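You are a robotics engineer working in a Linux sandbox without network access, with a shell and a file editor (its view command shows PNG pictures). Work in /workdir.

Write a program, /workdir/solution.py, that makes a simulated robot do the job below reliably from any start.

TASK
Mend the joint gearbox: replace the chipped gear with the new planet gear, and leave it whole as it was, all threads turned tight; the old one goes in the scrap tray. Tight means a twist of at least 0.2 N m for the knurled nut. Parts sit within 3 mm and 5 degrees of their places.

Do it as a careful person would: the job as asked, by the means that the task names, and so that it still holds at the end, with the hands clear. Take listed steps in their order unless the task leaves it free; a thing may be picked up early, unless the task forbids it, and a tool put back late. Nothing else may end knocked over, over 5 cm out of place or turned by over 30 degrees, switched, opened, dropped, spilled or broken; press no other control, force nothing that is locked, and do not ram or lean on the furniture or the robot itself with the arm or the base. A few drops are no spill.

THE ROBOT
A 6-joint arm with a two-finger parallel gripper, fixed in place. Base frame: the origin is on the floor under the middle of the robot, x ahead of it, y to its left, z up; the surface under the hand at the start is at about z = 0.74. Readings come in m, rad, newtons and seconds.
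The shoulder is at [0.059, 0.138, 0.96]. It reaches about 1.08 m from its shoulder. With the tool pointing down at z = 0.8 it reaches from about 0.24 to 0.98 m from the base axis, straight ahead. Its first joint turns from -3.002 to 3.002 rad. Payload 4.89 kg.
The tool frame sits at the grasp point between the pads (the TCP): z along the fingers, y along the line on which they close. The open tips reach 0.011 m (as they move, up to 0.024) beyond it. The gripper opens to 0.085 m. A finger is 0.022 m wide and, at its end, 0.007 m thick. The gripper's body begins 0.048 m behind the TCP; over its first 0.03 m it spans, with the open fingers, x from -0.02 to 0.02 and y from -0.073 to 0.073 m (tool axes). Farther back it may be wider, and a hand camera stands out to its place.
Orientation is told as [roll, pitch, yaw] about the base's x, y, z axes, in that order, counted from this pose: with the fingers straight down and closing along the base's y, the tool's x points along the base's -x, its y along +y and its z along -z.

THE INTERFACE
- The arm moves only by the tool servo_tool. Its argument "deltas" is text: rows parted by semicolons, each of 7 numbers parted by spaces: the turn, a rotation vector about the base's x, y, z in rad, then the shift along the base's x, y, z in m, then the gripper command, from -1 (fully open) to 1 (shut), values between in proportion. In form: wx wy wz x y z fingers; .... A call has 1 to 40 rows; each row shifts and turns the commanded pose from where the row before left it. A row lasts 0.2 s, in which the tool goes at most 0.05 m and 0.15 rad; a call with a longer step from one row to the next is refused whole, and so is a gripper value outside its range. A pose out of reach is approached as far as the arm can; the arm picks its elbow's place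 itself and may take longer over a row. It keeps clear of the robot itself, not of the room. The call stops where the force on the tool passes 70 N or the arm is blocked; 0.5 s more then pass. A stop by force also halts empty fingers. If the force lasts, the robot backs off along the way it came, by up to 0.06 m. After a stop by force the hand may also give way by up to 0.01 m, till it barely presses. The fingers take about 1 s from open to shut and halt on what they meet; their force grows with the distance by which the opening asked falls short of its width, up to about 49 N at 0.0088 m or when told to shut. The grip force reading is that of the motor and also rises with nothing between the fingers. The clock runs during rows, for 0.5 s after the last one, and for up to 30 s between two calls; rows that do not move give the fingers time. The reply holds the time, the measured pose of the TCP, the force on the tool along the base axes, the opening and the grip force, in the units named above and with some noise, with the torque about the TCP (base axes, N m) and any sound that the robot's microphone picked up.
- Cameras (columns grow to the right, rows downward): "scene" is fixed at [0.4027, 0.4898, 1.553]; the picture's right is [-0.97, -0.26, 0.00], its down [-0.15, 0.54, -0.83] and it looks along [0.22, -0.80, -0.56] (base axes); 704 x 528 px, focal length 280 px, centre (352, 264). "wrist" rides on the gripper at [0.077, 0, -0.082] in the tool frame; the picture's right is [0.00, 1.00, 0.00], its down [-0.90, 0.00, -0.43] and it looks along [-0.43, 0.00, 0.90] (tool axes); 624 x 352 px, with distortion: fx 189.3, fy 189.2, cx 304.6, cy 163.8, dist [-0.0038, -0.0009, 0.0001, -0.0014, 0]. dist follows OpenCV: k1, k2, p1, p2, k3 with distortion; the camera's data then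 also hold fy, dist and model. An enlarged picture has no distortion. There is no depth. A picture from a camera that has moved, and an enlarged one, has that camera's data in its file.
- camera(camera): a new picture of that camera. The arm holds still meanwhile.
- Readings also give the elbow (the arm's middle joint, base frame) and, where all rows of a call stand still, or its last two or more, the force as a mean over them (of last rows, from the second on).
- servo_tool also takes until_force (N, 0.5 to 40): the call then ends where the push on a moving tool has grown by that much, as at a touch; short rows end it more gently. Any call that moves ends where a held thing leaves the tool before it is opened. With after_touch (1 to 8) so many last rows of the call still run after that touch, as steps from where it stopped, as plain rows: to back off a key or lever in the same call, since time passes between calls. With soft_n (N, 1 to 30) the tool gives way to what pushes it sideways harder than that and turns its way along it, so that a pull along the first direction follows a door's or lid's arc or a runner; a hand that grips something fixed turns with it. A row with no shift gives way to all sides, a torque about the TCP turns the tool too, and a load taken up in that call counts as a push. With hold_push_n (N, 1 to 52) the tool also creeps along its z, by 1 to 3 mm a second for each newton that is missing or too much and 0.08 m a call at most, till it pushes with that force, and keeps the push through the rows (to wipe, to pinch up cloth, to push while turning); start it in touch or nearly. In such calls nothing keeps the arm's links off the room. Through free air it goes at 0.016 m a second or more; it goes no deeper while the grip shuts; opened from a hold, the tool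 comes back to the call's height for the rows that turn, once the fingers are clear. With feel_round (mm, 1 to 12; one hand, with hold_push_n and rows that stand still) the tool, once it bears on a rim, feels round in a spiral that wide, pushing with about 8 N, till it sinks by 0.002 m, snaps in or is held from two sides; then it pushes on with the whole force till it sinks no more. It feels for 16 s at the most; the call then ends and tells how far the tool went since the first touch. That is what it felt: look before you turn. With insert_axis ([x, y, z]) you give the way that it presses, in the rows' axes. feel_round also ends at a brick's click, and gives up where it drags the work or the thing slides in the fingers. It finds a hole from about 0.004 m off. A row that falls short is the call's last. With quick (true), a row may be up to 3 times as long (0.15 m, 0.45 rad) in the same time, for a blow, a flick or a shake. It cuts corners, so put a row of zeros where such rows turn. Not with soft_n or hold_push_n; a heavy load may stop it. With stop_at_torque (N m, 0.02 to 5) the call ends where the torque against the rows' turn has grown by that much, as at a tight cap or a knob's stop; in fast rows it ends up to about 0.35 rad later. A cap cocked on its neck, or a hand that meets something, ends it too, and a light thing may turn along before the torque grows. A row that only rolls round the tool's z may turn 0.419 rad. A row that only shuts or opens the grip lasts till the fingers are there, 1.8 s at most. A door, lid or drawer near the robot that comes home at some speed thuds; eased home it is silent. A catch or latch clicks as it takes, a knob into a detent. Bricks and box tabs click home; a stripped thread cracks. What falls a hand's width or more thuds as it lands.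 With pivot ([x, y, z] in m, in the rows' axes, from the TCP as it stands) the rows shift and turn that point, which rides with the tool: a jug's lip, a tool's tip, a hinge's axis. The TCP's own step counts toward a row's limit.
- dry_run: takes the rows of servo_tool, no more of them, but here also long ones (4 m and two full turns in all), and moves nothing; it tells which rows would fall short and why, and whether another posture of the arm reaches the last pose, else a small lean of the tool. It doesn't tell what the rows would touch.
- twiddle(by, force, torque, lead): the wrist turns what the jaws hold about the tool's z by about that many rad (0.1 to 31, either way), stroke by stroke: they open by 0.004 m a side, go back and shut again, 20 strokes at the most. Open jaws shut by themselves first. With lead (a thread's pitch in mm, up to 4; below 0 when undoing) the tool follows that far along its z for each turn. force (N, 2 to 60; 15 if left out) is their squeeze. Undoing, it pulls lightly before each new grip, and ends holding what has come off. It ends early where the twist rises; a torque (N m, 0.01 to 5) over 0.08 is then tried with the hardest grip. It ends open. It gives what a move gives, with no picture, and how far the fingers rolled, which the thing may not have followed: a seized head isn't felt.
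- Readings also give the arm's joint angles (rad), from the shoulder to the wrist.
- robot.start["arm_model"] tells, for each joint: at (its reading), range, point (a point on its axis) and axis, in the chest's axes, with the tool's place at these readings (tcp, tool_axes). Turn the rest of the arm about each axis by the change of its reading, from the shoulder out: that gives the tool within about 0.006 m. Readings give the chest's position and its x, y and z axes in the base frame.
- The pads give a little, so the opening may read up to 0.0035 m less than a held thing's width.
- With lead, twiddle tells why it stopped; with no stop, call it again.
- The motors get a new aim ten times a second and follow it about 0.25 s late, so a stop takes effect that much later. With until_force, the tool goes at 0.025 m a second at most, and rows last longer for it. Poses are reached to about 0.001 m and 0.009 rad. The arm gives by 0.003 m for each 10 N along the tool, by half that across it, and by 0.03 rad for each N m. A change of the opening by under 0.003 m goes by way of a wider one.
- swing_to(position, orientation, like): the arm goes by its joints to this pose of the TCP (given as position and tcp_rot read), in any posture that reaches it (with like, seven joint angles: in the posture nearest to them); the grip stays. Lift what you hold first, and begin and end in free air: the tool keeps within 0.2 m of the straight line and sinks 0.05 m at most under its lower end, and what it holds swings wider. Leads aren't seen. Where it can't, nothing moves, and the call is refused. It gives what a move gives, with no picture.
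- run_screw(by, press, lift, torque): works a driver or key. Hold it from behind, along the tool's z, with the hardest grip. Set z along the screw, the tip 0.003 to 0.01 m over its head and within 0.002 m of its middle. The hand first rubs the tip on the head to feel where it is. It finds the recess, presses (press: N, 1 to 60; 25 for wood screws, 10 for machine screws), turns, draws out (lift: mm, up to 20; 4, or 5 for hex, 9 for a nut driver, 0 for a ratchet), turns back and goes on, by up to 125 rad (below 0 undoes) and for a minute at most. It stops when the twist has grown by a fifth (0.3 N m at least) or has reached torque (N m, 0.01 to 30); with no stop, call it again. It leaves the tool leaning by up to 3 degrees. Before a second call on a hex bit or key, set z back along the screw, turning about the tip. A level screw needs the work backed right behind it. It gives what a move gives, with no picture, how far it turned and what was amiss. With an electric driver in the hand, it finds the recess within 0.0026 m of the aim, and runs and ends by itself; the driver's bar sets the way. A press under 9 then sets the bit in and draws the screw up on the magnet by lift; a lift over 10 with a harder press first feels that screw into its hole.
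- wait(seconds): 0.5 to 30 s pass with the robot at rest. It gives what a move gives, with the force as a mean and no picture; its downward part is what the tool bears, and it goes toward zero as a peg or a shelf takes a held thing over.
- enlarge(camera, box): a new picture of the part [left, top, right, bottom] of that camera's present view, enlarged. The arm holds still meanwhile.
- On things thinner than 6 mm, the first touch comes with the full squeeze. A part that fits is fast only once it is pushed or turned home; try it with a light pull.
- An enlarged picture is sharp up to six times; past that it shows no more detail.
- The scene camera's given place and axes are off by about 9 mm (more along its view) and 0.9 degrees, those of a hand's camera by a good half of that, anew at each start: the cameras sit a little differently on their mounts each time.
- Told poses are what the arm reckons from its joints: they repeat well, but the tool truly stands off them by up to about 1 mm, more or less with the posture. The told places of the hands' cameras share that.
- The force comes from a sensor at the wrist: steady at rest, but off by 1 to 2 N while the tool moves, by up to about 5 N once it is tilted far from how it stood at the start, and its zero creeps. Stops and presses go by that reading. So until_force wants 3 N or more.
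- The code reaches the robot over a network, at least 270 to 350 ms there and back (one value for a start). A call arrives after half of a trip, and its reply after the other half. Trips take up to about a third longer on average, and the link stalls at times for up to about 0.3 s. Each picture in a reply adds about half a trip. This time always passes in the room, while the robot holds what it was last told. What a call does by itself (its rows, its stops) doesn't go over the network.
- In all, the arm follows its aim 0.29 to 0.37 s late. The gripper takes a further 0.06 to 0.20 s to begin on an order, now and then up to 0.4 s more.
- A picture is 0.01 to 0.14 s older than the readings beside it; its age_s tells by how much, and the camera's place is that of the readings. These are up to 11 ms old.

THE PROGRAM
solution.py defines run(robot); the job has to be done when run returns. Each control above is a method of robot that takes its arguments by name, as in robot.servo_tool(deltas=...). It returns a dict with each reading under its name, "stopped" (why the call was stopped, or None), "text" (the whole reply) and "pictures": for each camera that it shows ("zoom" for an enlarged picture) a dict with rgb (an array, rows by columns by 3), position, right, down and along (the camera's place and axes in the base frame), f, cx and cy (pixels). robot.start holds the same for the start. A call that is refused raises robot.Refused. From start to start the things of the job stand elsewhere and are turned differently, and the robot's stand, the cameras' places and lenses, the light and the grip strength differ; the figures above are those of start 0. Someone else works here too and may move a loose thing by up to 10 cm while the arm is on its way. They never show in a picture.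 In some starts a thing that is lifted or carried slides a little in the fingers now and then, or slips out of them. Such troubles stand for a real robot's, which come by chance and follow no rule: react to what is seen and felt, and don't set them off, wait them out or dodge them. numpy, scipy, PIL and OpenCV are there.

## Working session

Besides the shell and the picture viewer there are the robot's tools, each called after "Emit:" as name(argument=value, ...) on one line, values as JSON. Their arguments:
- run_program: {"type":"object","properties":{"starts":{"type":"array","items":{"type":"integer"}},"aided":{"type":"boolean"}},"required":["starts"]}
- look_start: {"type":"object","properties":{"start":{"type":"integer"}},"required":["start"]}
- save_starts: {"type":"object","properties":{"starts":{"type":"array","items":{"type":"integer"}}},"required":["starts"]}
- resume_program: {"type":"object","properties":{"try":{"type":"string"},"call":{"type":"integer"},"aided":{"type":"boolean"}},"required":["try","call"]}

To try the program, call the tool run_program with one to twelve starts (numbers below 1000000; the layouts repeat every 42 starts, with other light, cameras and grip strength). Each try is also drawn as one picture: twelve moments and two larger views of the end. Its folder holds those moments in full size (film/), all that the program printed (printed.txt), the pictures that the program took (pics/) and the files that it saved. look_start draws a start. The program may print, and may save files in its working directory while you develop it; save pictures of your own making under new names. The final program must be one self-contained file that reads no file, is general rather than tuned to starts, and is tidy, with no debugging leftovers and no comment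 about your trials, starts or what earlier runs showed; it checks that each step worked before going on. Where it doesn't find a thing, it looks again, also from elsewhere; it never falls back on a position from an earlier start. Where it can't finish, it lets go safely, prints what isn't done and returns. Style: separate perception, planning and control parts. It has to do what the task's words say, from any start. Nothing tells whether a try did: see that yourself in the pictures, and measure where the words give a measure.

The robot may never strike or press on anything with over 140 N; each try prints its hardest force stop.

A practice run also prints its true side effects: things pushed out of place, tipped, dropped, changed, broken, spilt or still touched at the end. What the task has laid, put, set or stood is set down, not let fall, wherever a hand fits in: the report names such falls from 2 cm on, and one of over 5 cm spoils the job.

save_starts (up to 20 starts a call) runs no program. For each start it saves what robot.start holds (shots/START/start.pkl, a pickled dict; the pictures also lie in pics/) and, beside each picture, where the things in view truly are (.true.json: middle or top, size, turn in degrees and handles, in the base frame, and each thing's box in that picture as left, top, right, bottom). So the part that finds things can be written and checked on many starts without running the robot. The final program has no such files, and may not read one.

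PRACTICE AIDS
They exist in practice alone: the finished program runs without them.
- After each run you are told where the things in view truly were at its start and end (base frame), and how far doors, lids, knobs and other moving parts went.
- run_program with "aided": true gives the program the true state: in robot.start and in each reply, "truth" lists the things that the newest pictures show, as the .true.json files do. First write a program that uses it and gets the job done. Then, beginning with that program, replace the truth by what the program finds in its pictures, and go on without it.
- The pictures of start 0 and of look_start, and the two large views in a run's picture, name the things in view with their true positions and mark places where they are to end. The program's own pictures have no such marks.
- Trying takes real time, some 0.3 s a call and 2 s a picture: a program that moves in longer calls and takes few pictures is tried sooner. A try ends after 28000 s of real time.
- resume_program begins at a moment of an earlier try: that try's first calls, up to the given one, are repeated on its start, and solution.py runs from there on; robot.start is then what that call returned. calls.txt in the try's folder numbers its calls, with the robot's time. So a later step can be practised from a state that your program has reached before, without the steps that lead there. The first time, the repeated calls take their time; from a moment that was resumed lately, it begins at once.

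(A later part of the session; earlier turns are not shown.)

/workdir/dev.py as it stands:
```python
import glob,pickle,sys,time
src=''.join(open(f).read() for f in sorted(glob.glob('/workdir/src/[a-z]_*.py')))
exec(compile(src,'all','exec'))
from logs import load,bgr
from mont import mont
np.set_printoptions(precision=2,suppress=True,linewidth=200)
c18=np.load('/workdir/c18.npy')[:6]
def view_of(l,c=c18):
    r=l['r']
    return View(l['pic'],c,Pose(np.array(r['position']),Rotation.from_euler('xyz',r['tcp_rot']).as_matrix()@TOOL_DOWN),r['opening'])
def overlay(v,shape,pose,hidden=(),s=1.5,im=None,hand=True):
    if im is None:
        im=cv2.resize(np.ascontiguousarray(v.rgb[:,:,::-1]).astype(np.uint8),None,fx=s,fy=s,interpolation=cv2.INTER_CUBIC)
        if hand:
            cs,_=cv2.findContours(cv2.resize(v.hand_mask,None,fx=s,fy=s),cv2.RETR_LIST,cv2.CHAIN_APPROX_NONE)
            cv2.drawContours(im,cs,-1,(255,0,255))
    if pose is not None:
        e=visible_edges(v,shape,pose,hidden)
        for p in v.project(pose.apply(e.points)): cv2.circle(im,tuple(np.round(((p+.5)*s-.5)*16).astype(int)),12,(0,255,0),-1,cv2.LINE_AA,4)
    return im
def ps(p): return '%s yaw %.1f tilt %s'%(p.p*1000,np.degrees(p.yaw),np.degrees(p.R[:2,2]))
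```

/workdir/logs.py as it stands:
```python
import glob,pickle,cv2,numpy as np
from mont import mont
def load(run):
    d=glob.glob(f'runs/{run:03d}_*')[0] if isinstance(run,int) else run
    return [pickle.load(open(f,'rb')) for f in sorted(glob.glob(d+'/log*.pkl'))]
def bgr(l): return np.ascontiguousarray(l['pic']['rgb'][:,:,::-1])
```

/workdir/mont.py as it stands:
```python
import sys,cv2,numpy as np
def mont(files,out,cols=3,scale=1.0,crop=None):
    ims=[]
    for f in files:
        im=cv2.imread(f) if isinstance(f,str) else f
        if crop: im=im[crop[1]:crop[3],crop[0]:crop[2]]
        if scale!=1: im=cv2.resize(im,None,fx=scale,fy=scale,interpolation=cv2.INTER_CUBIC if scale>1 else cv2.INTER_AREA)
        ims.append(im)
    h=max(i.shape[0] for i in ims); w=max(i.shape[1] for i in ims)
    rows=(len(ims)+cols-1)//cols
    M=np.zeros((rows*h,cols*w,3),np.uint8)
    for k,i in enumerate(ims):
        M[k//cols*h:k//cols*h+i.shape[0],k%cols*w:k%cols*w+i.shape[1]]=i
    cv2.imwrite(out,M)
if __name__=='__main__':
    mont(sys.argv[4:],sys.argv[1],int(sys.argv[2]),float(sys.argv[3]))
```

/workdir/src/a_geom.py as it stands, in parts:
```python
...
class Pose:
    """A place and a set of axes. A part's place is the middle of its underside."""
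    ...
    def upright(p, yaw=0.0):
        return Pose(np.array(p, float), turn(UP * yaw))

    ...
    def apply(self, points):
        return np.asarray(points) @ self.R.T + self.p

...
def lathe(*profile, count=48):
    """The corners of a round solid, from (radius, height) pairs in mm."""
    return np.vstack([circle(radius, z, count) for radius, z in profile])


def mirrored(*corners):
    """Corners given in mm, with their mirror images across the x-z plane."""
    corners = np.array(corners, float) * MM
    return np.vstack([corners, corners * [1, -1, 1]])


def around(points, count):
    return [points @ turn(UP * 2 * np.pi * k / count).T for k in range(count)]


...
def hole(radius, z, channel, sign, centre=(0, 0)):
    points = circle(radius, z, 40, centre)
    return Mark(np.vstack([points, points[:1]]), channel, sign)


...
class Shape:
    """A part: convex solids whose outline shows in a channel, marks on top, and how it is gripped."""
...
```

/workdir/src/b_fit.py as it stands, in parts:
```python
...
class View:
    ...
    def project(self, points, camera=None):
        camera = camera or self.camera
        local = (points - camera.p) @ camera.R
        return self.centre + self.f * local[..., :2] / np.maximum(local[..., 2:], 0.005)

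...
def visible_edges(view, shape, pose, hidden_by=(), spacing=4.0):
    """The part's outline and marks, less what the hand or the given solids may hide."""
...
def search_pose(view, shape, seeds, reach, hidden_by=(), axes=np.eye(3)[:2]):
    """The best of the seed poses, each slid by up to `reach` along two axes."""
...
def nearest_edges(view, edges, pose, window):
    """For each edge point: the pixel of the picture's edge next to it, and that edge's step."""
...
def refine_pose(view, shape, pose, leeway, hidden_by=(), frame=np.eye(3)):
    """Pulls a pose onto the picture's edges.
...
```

View /workdir/start0/pics/000_scene.png

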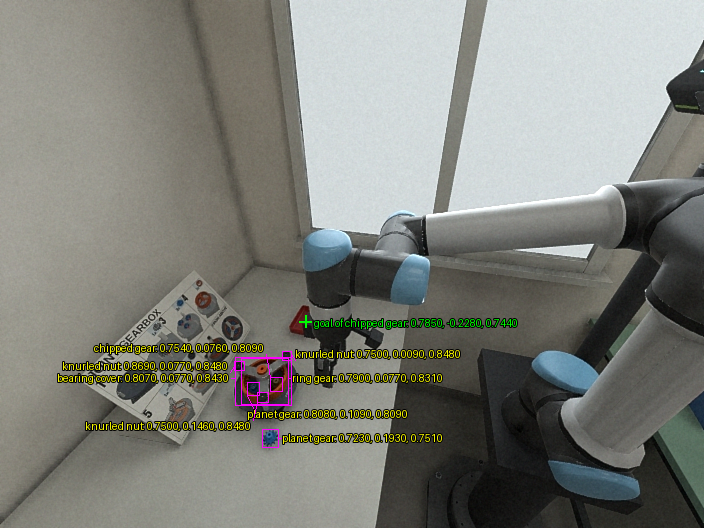

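View /workdir/v/a.png

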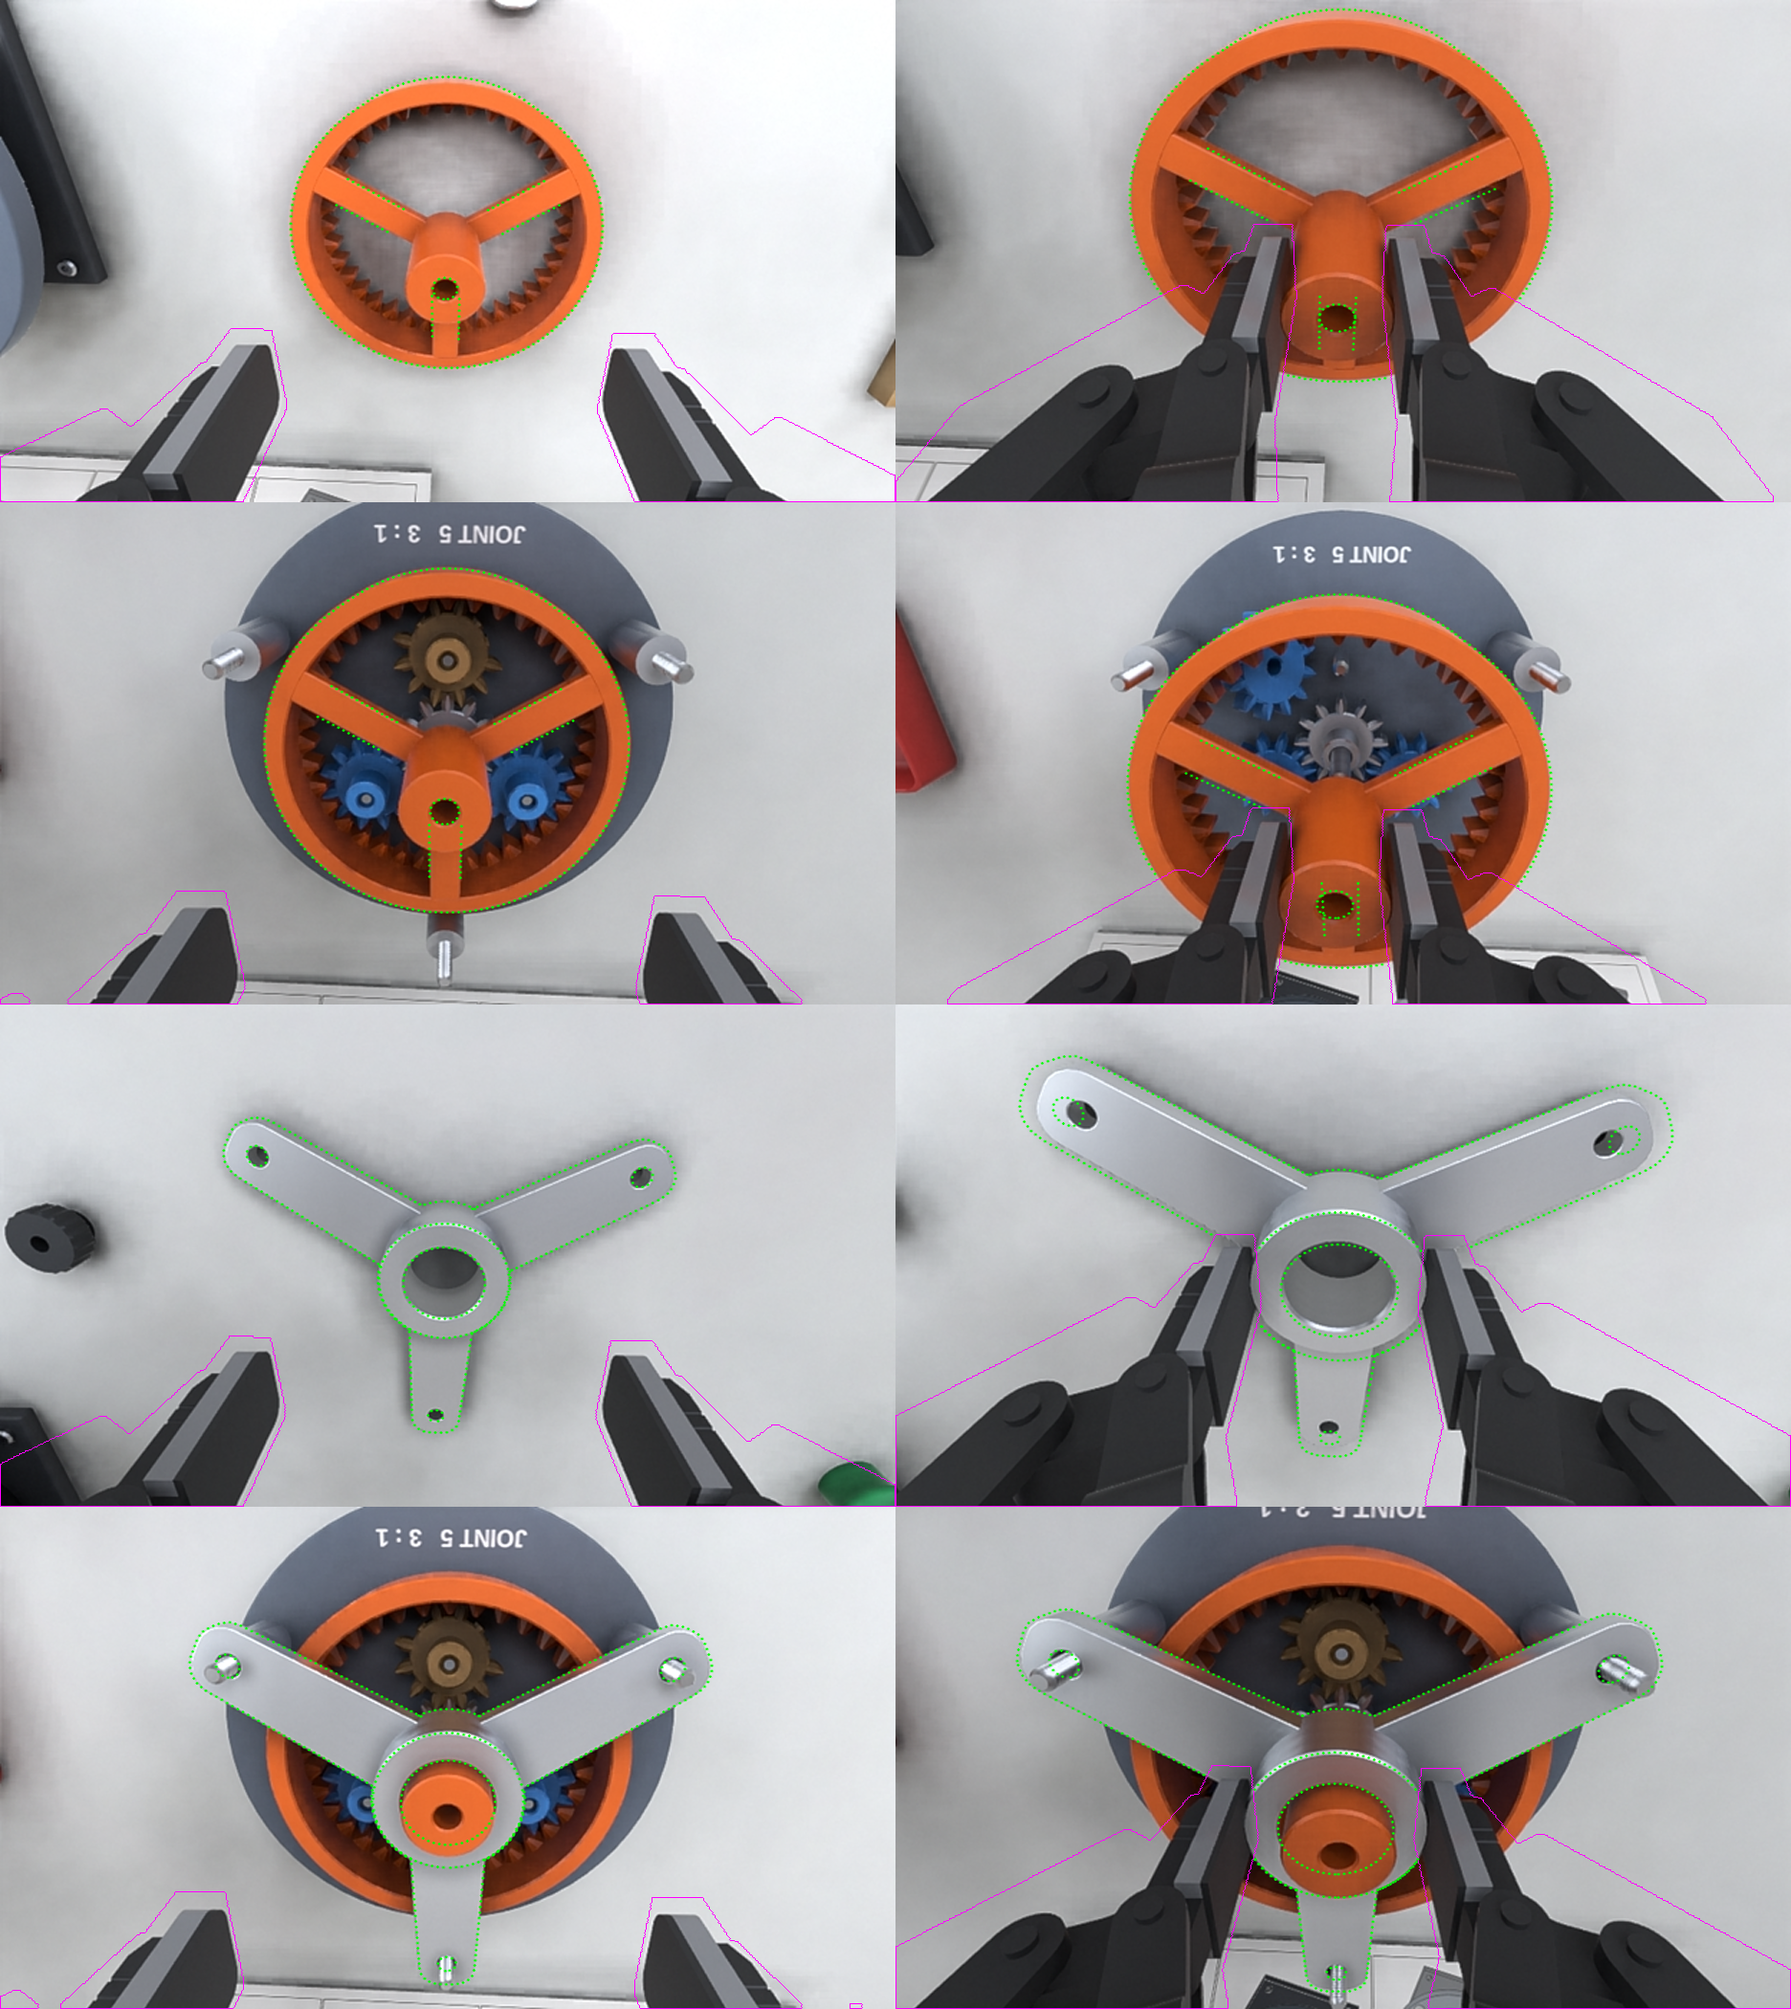

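View /workdir/v/b.png

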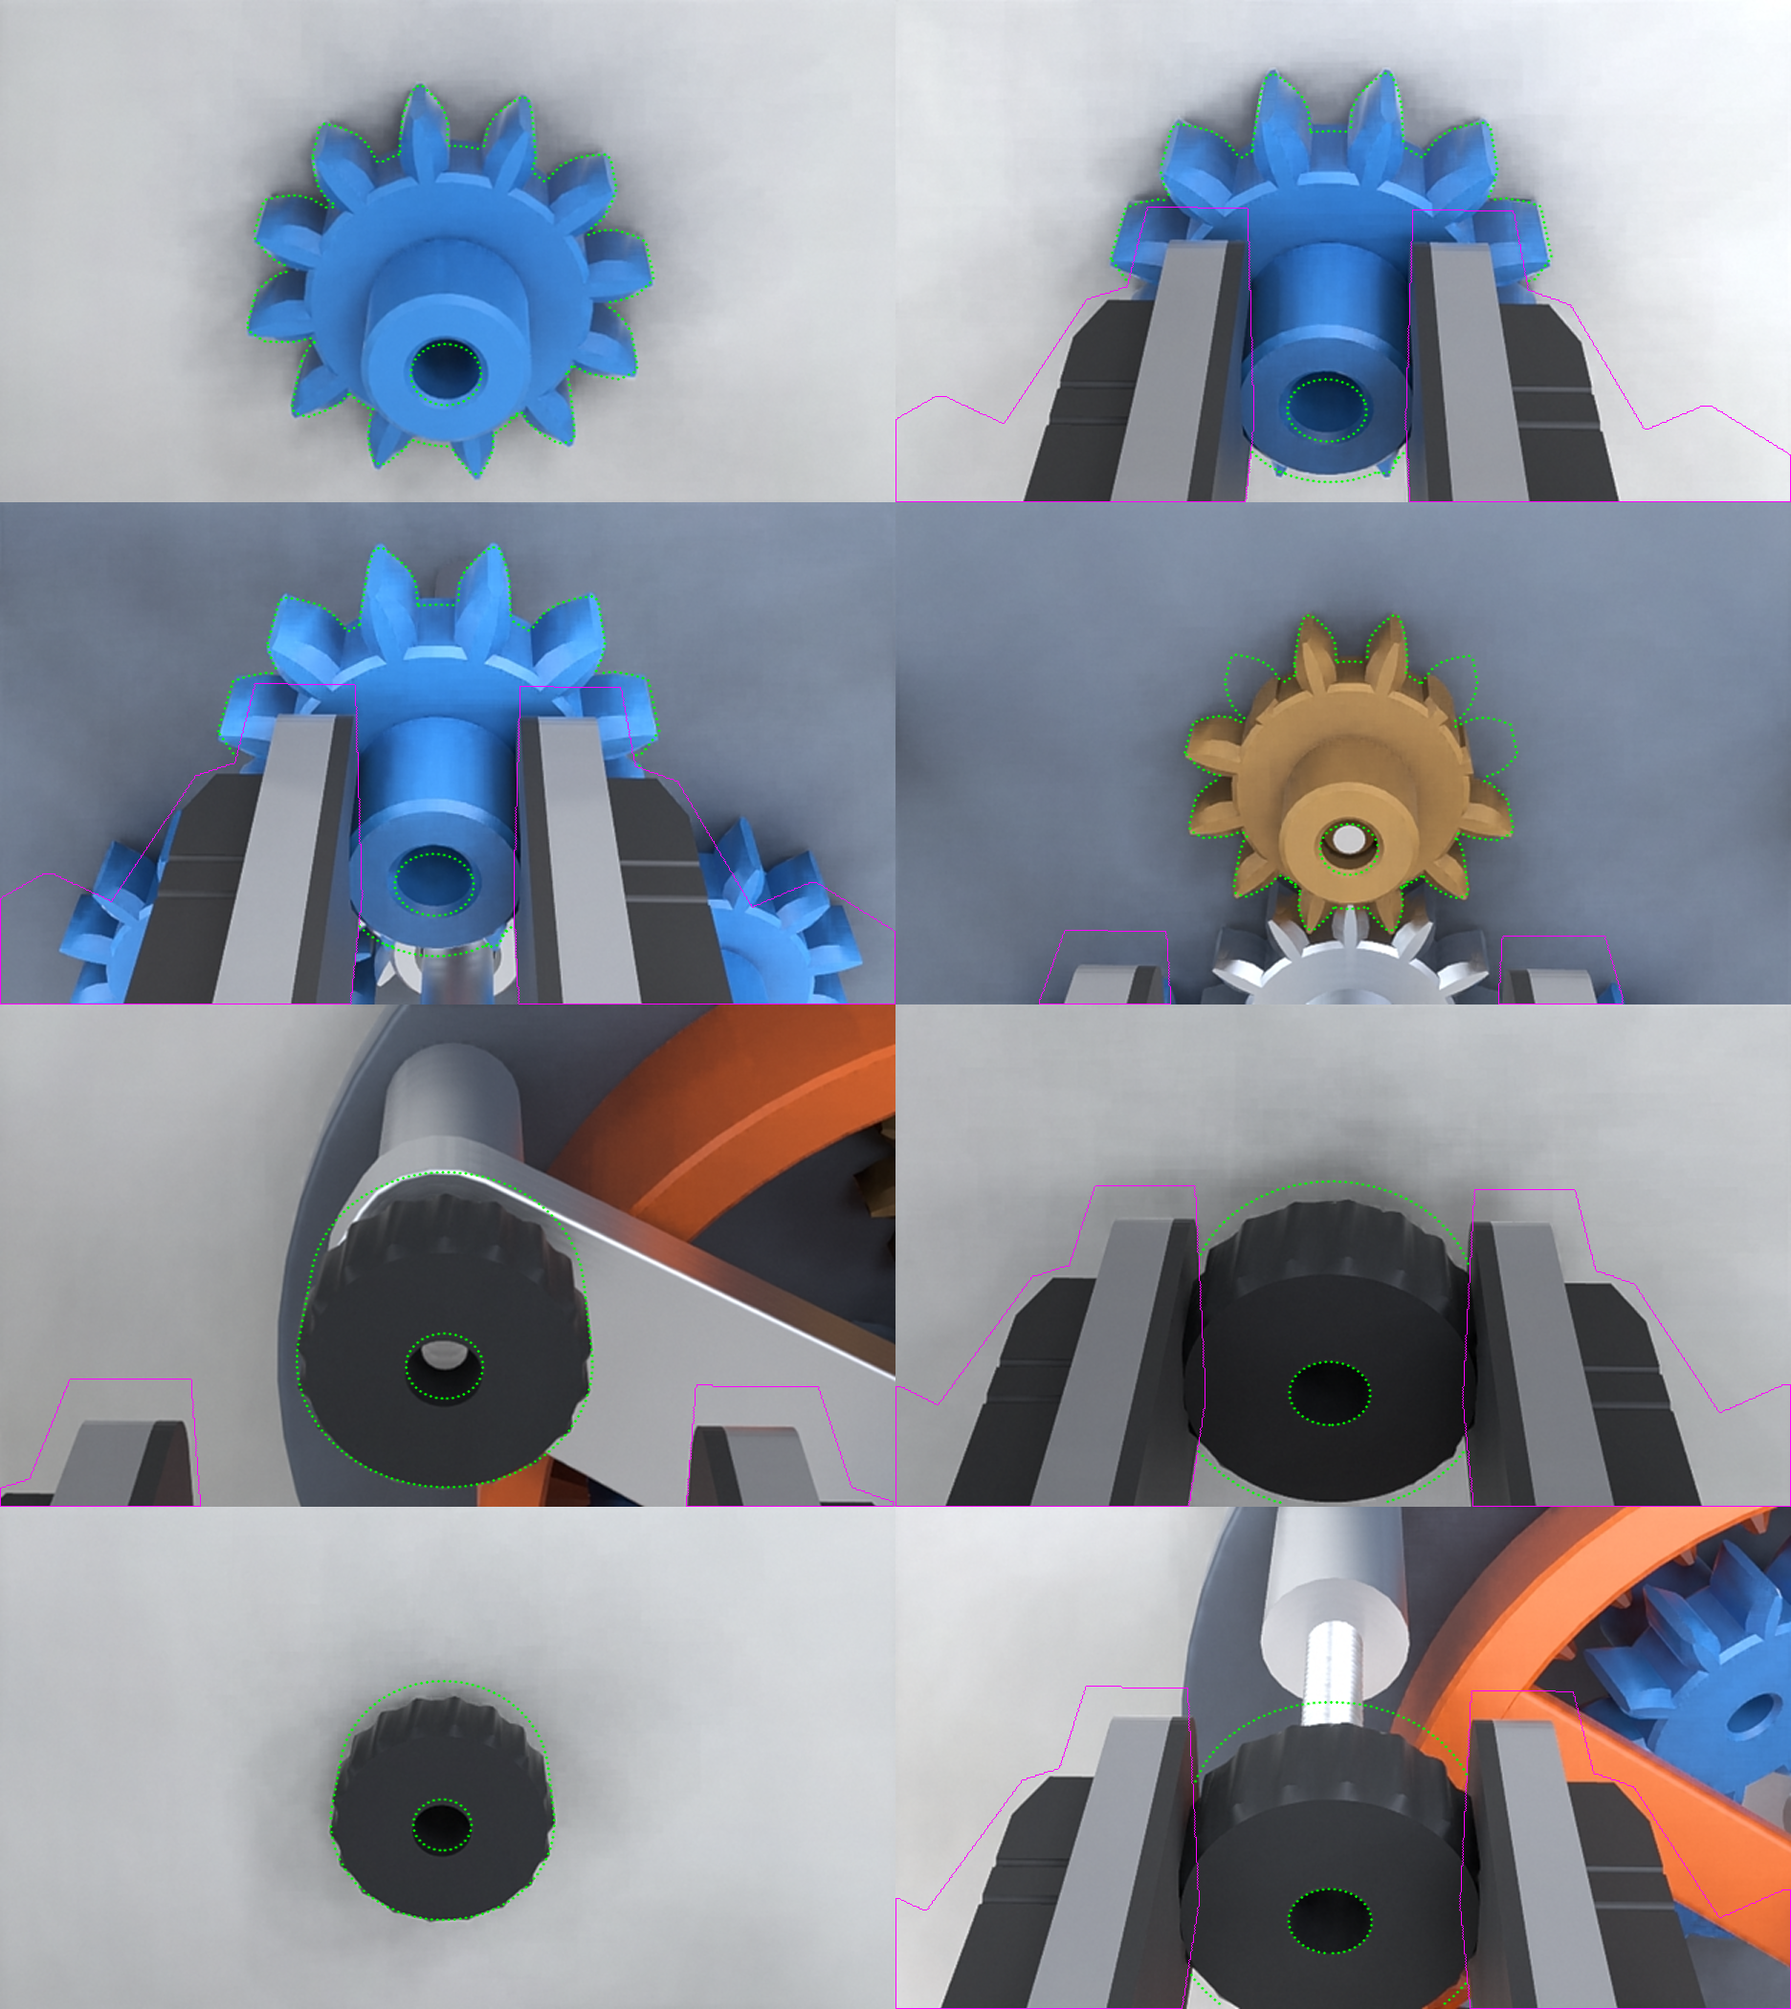

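```bash
cd /workdir && cat > tune.py <<'EOF'
from dev import *
from scipy.optimize import minimize
A=load(7);B=load(8)
C=np.array([0.6402,0.2774,0])
def cost(v,sh,pose,lee):
    f=refine_pose(v,sh,pose,lee)
    e=visible_edges(v,sh,f.pose); t,s=nearest_edges(v,e,f.pose,4)
    m=np.sum((v.project(f.pose.apply(e.points))-t)*e.normals,1)
    return np.mean(np.where(s>0.025,np.log1p(m**2),2.5)),f
def tune(make,x0,cases,lee,steps,rounds=4):
    views=[view_of(l) for l,_,_ in cases]
    poses=[search_pose(v,make(*x0),[Pose.upright(p,np.radians(y))],0.004) for v,(l,p,y) in zip(views,cases)]
    def total(x):
        r=[cost(v,make(*x),p,lee) for v,p in zip(views,poses)]
        return np.mean([c for c,_ in r]),[f for _,f in r]
    x=np.array(x0,float); best,fits=total(x); steps=np.array(steps,float)
    for r in range(rounds):
        for i in range(len(x)):
            for s in (1,-1):
                moved=False
                while True:
                    y=x.copy(); y[i]+=s*steps[i]; c,f=total(y)
                    if c<best-1e-4: x,best,fits,moved=y,c,f,True
                    else: break
                if moved: break
        poses[:]=[f.pose for f in fits]
        print(r,best,x,flush=True)
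        if r%2: steps/=2
    for f,(l,_,_) in zip(fits,cases): print(l['tag'],ps(f.pose),'%.2f'%f.support)
    return x
if sys.argv[1]=='nut':
    def make(r,zb,zt,rh,zh):
        return Shape('n',[lathe((r,zb),(r,zt)),lathe((7.5,0),(7.5,zb))],'light',-1,[hole(rh,zh,'light',-1)],height=0.016)
    cases=[(A[14],[0.6003,0.209,0.84],0),(A[20],[0.6003,0.346,0.84],0),(A[26],[0.719,0.2774,0.84],0),(A[19],[0.479,0.257,0.74],0),(A[25],[0.479,0.327,0.74],0),(A[31],[0.479,0.397,0.74],0)]
    for l,_,_ in cases: print(l['tag'],l['r']['position'],[t['centre'] for t in l['truth'] if 'nut' in t['name']])
    tune(make,[12.7,6,16,3.3,16],cases,[.005,.005,0,0,0,0],[.2,.5,.4,.2,.4])
if sys.argv[1]=='gear':
    def make(rr,zt,rh,zh,w1,w2,w3,tip,zs,hr,hz):
        tooth = mirrored(*[(x,y,z) for x,y in ((14,w1),(16.5,w2),(18,w2-0.2),(19.6,w3),(tip,.35)) for z in (0,zs)],(14, 0.8, zt), (19, 0.5, zt))
        solids = [lathe((rr, 0), (rr, zt-.7), (rr-.7, zt)), lathe((hr, zt), (hr, hz-.8), (hr-.8, hz)), *around(tooth, 12)]
        return Shape('g', solids, 'blue', 1, [hole(rh, zh, 'light', -1)], period=np.pi / 6,height=0.023)
    cases=[(B[7],[0.405,0.18,0.74],98.6),(B[8],[0.405,0.18,0.74],99),(B[9],[0.604,0.276,0.8265],106)]
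    tune(make,[14.5,10,3.3,21.5,1.8,2.3,1.3,20.9,7.5,8,22.5],cases,[.005,.005,0,0,0,.1],[.2,.4,.2,.4,.2,.2,.2,.2,.5,.2,.4])
if sys.argv[1]=='ring':
    def make(r,h,w,z0,z1,hr,hz,br,bz):
        spoke=mirrored(*[(x,w,z) for x in (10,57) for z in (z0,z1)])
        rim=lathe((r,0),(r,h),count=72)
        return Shape('r',[rim,lathe((hr,z0),(hr,hz))]+around(spoke,3),'orange',1,[hole(br,bz,'light',-1)],period=THIRD,height=0.066)
EOF
python3 tune.py nut & python3 tune.py gear > g.txt; wait; cat g.txt
```

```text
nut_hover [0.5988, 0.2092, 0.9009] [[0.719, 0.277, 0.848], [0.6, 0.346, 0.848], [0.6, 0.209, 0.848]]
nut_hover [0.7187, 0.2762, 0.9002] [[0.719, 0.278, 0.848], [0.601, 0.346, 0.848], [0.478, 0.257, 0.748]]
nut_hover [0.599, 0.3451, 0.9001] [[0.479, 0.326, 0.748], [0.6, 0.346, 0.848], [0.478, 0.257, 0.748]]
nut_table [0.4794, 0.2564, 0.8174] [[0.719, 0.278, 0.848], [0.601, 0.346, 0.848], [0.478, 0.257, 0.748]]
nut_table [0.4801, 0.3263, 0.8173] [[0.479, 0.326, 0.748], [0.6, 0.346, 0.848], [0.478, 0.257, 0.748]]
nut_table [0.479, 0.3968, 0.8168] [[0.479, 0.326, 0.748], [0.479, 0.397, 0.748], [0.478, 0.257, 0.748]]
0 nan [12.7  6.  16.   3.3 16. ]
1 nan [12.7  6.  16.   3.3 16. ]
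2 nan [12.7  6.  16.   3.3 16. ]
3 nan [12.7  6.  16.   3.3 16. ]
nut_hover [599.39 208.93 840.  ] yaw 0.0 tilt [0. 0.] 0.58
nut_hover [600.3 346.  840. ] yaw 0.0 tilt [0. 0.] 0.00
nut_hover [719.  277.4 840. ] yaw 0.0 tilt [0. 0.] 0.00
nut_table [478.27 256.49 740.  ] yaw 0.0 tilt [0. 0.] 0.53
nut_table [479.15 326.14 740.  ] yaw 0.0 tilt [0. 0.] 0.53
nut_table [478.93 396.78 740.  ] yaw 0.0 tilt [0. 0.] 0.47
0 0.630259759444793 [14.7  8.8  3.3 21.5  1.8  2.3  1.1 20.9  8.   7.6 22.5]
1 0.5724399768963949 [14.9  8.4  3.3 21.1  2.   2.3  1.1 20.9  7.5  7.4 22.5]
2 0.5298872223082339 [15.   8.8  3.3 21.1  2.   2.3  1.3 20.9  7.5  7.4 22.5]
3 0.5250711298926212 [15.   8.6  3.3 21.1  2.   2.3  1.3 20.9  7.5  7.4 22.5]
new_table [404.99 179.95 740.  ] yaw 98.6 tilt [0. 0.] 1.00
new_gripped [404.82 179.38 740.  ] yaw 98.8 tilt [0. 0.] 0.98
new_held [604.81 275.58 826.5 ] yaw 105.9 tilt [0. 0.] 0.97
numpy/_core/fromnumeric.py:3860: RuntimeWarning: Mean of empty slice.
  return _methods._mean(a, axis=axis, dtype=dtype,
numpy/_core/_methods.py:144: RuntimeWarning: invalid value encountered in scalar divide
  ret = ret.dtype.type(ret / rcount)
```

```bash
cd /workdir && sed -i 's/(A\[20\],\[0.6003,0.346,0.84\],0),(A\[26\],\[0.719,0.2774,0.84\],0)/(A[26],[0.6003,0.346,0.84],0),(A[20],[0.719,0.2774,0.84],0)/' tune.py && python3 tune.py nut; python3 - <<'EOF'
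from dev import *
A=load(7);B=load(8)
ims=[cv2.resize(bgr(l),None,fx=1.5,fy=1.5,interpolation=cv2.INTER_CUBIC) for l in (A[13],A[40],A[41],B[5],B[6],B[3],A[3],A[8])]
mont(ims,'v/a.png',2)
EOF
```

```text
nut_hover [0.5988, 0.2092, 0.9009] [[0.719, 0.277, 0.848], [0.6, 0.346, 0.848], [0.6, 0.209, 0.848]]
nut_hover [0.599, 0.3451, 0.9001] [[0.479, 0.326, 0.748], [0.6, 0.346, 0.848], [0.478, 0.257, 0.748]]
nut_hover [0.7187, 0.2762, 0.9002] [[0.719, 0.278, 0.848], [0.601, 0.346, 0.848], [0.478, 0.257, 0.748]]
nut_table [0.4794, 0.2564, 0.8174] [[0.719, 0.278, 0.848], [0.601, 0.346, 0.848], [0.478, 0.257, 0.748]]
nut_table [0.4801, 0.3263, 0.8173] [[0.479, 0.326, 0.748], [0.6, 0.346, 0.848], [0.478, 0.257, 0.748]]
nut_table [0.479, 0.3968, 0.8168] [[0.479, 0.326, 0.748], [0.479, 0.397, 0.748], [0.478, 0.257, 0.748]]
0 0.9355928335991283 [11.9  5.5 16.   3.3 16. ]
1 0.9355928335991283 [11.9  5.5 16.   3.3 16. ]
2 0.9207329002107859 [11.9   5.75 16.    3.3  16.  ]
3 0.9207329002107859 [11.9   5.75 16.    3.3  16.  ]
nut_hover [600.28 208.87 840.  ] yaw 0.0 tilt [0. 0.] 0.81
nut_hover [600.09 345.83 840.  ] yaw 0.0 tilt [0. 0.] 0.82
nut_hover [718.72 277.43 840.  ] yaw 0.0 tilt [0. 0.] 0.78
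nut_table [478.27 256.48 740.  ] yaw 0.0 tilt [0. 0.] 0.76
nut_table [479.15 326.13 740.  ] yaw 0.0 tilt [0. 0.] 0.77
nut_table [478.93 396.77 740.  ] yaw 0.0 tilt [0. 0.] 0.80
```

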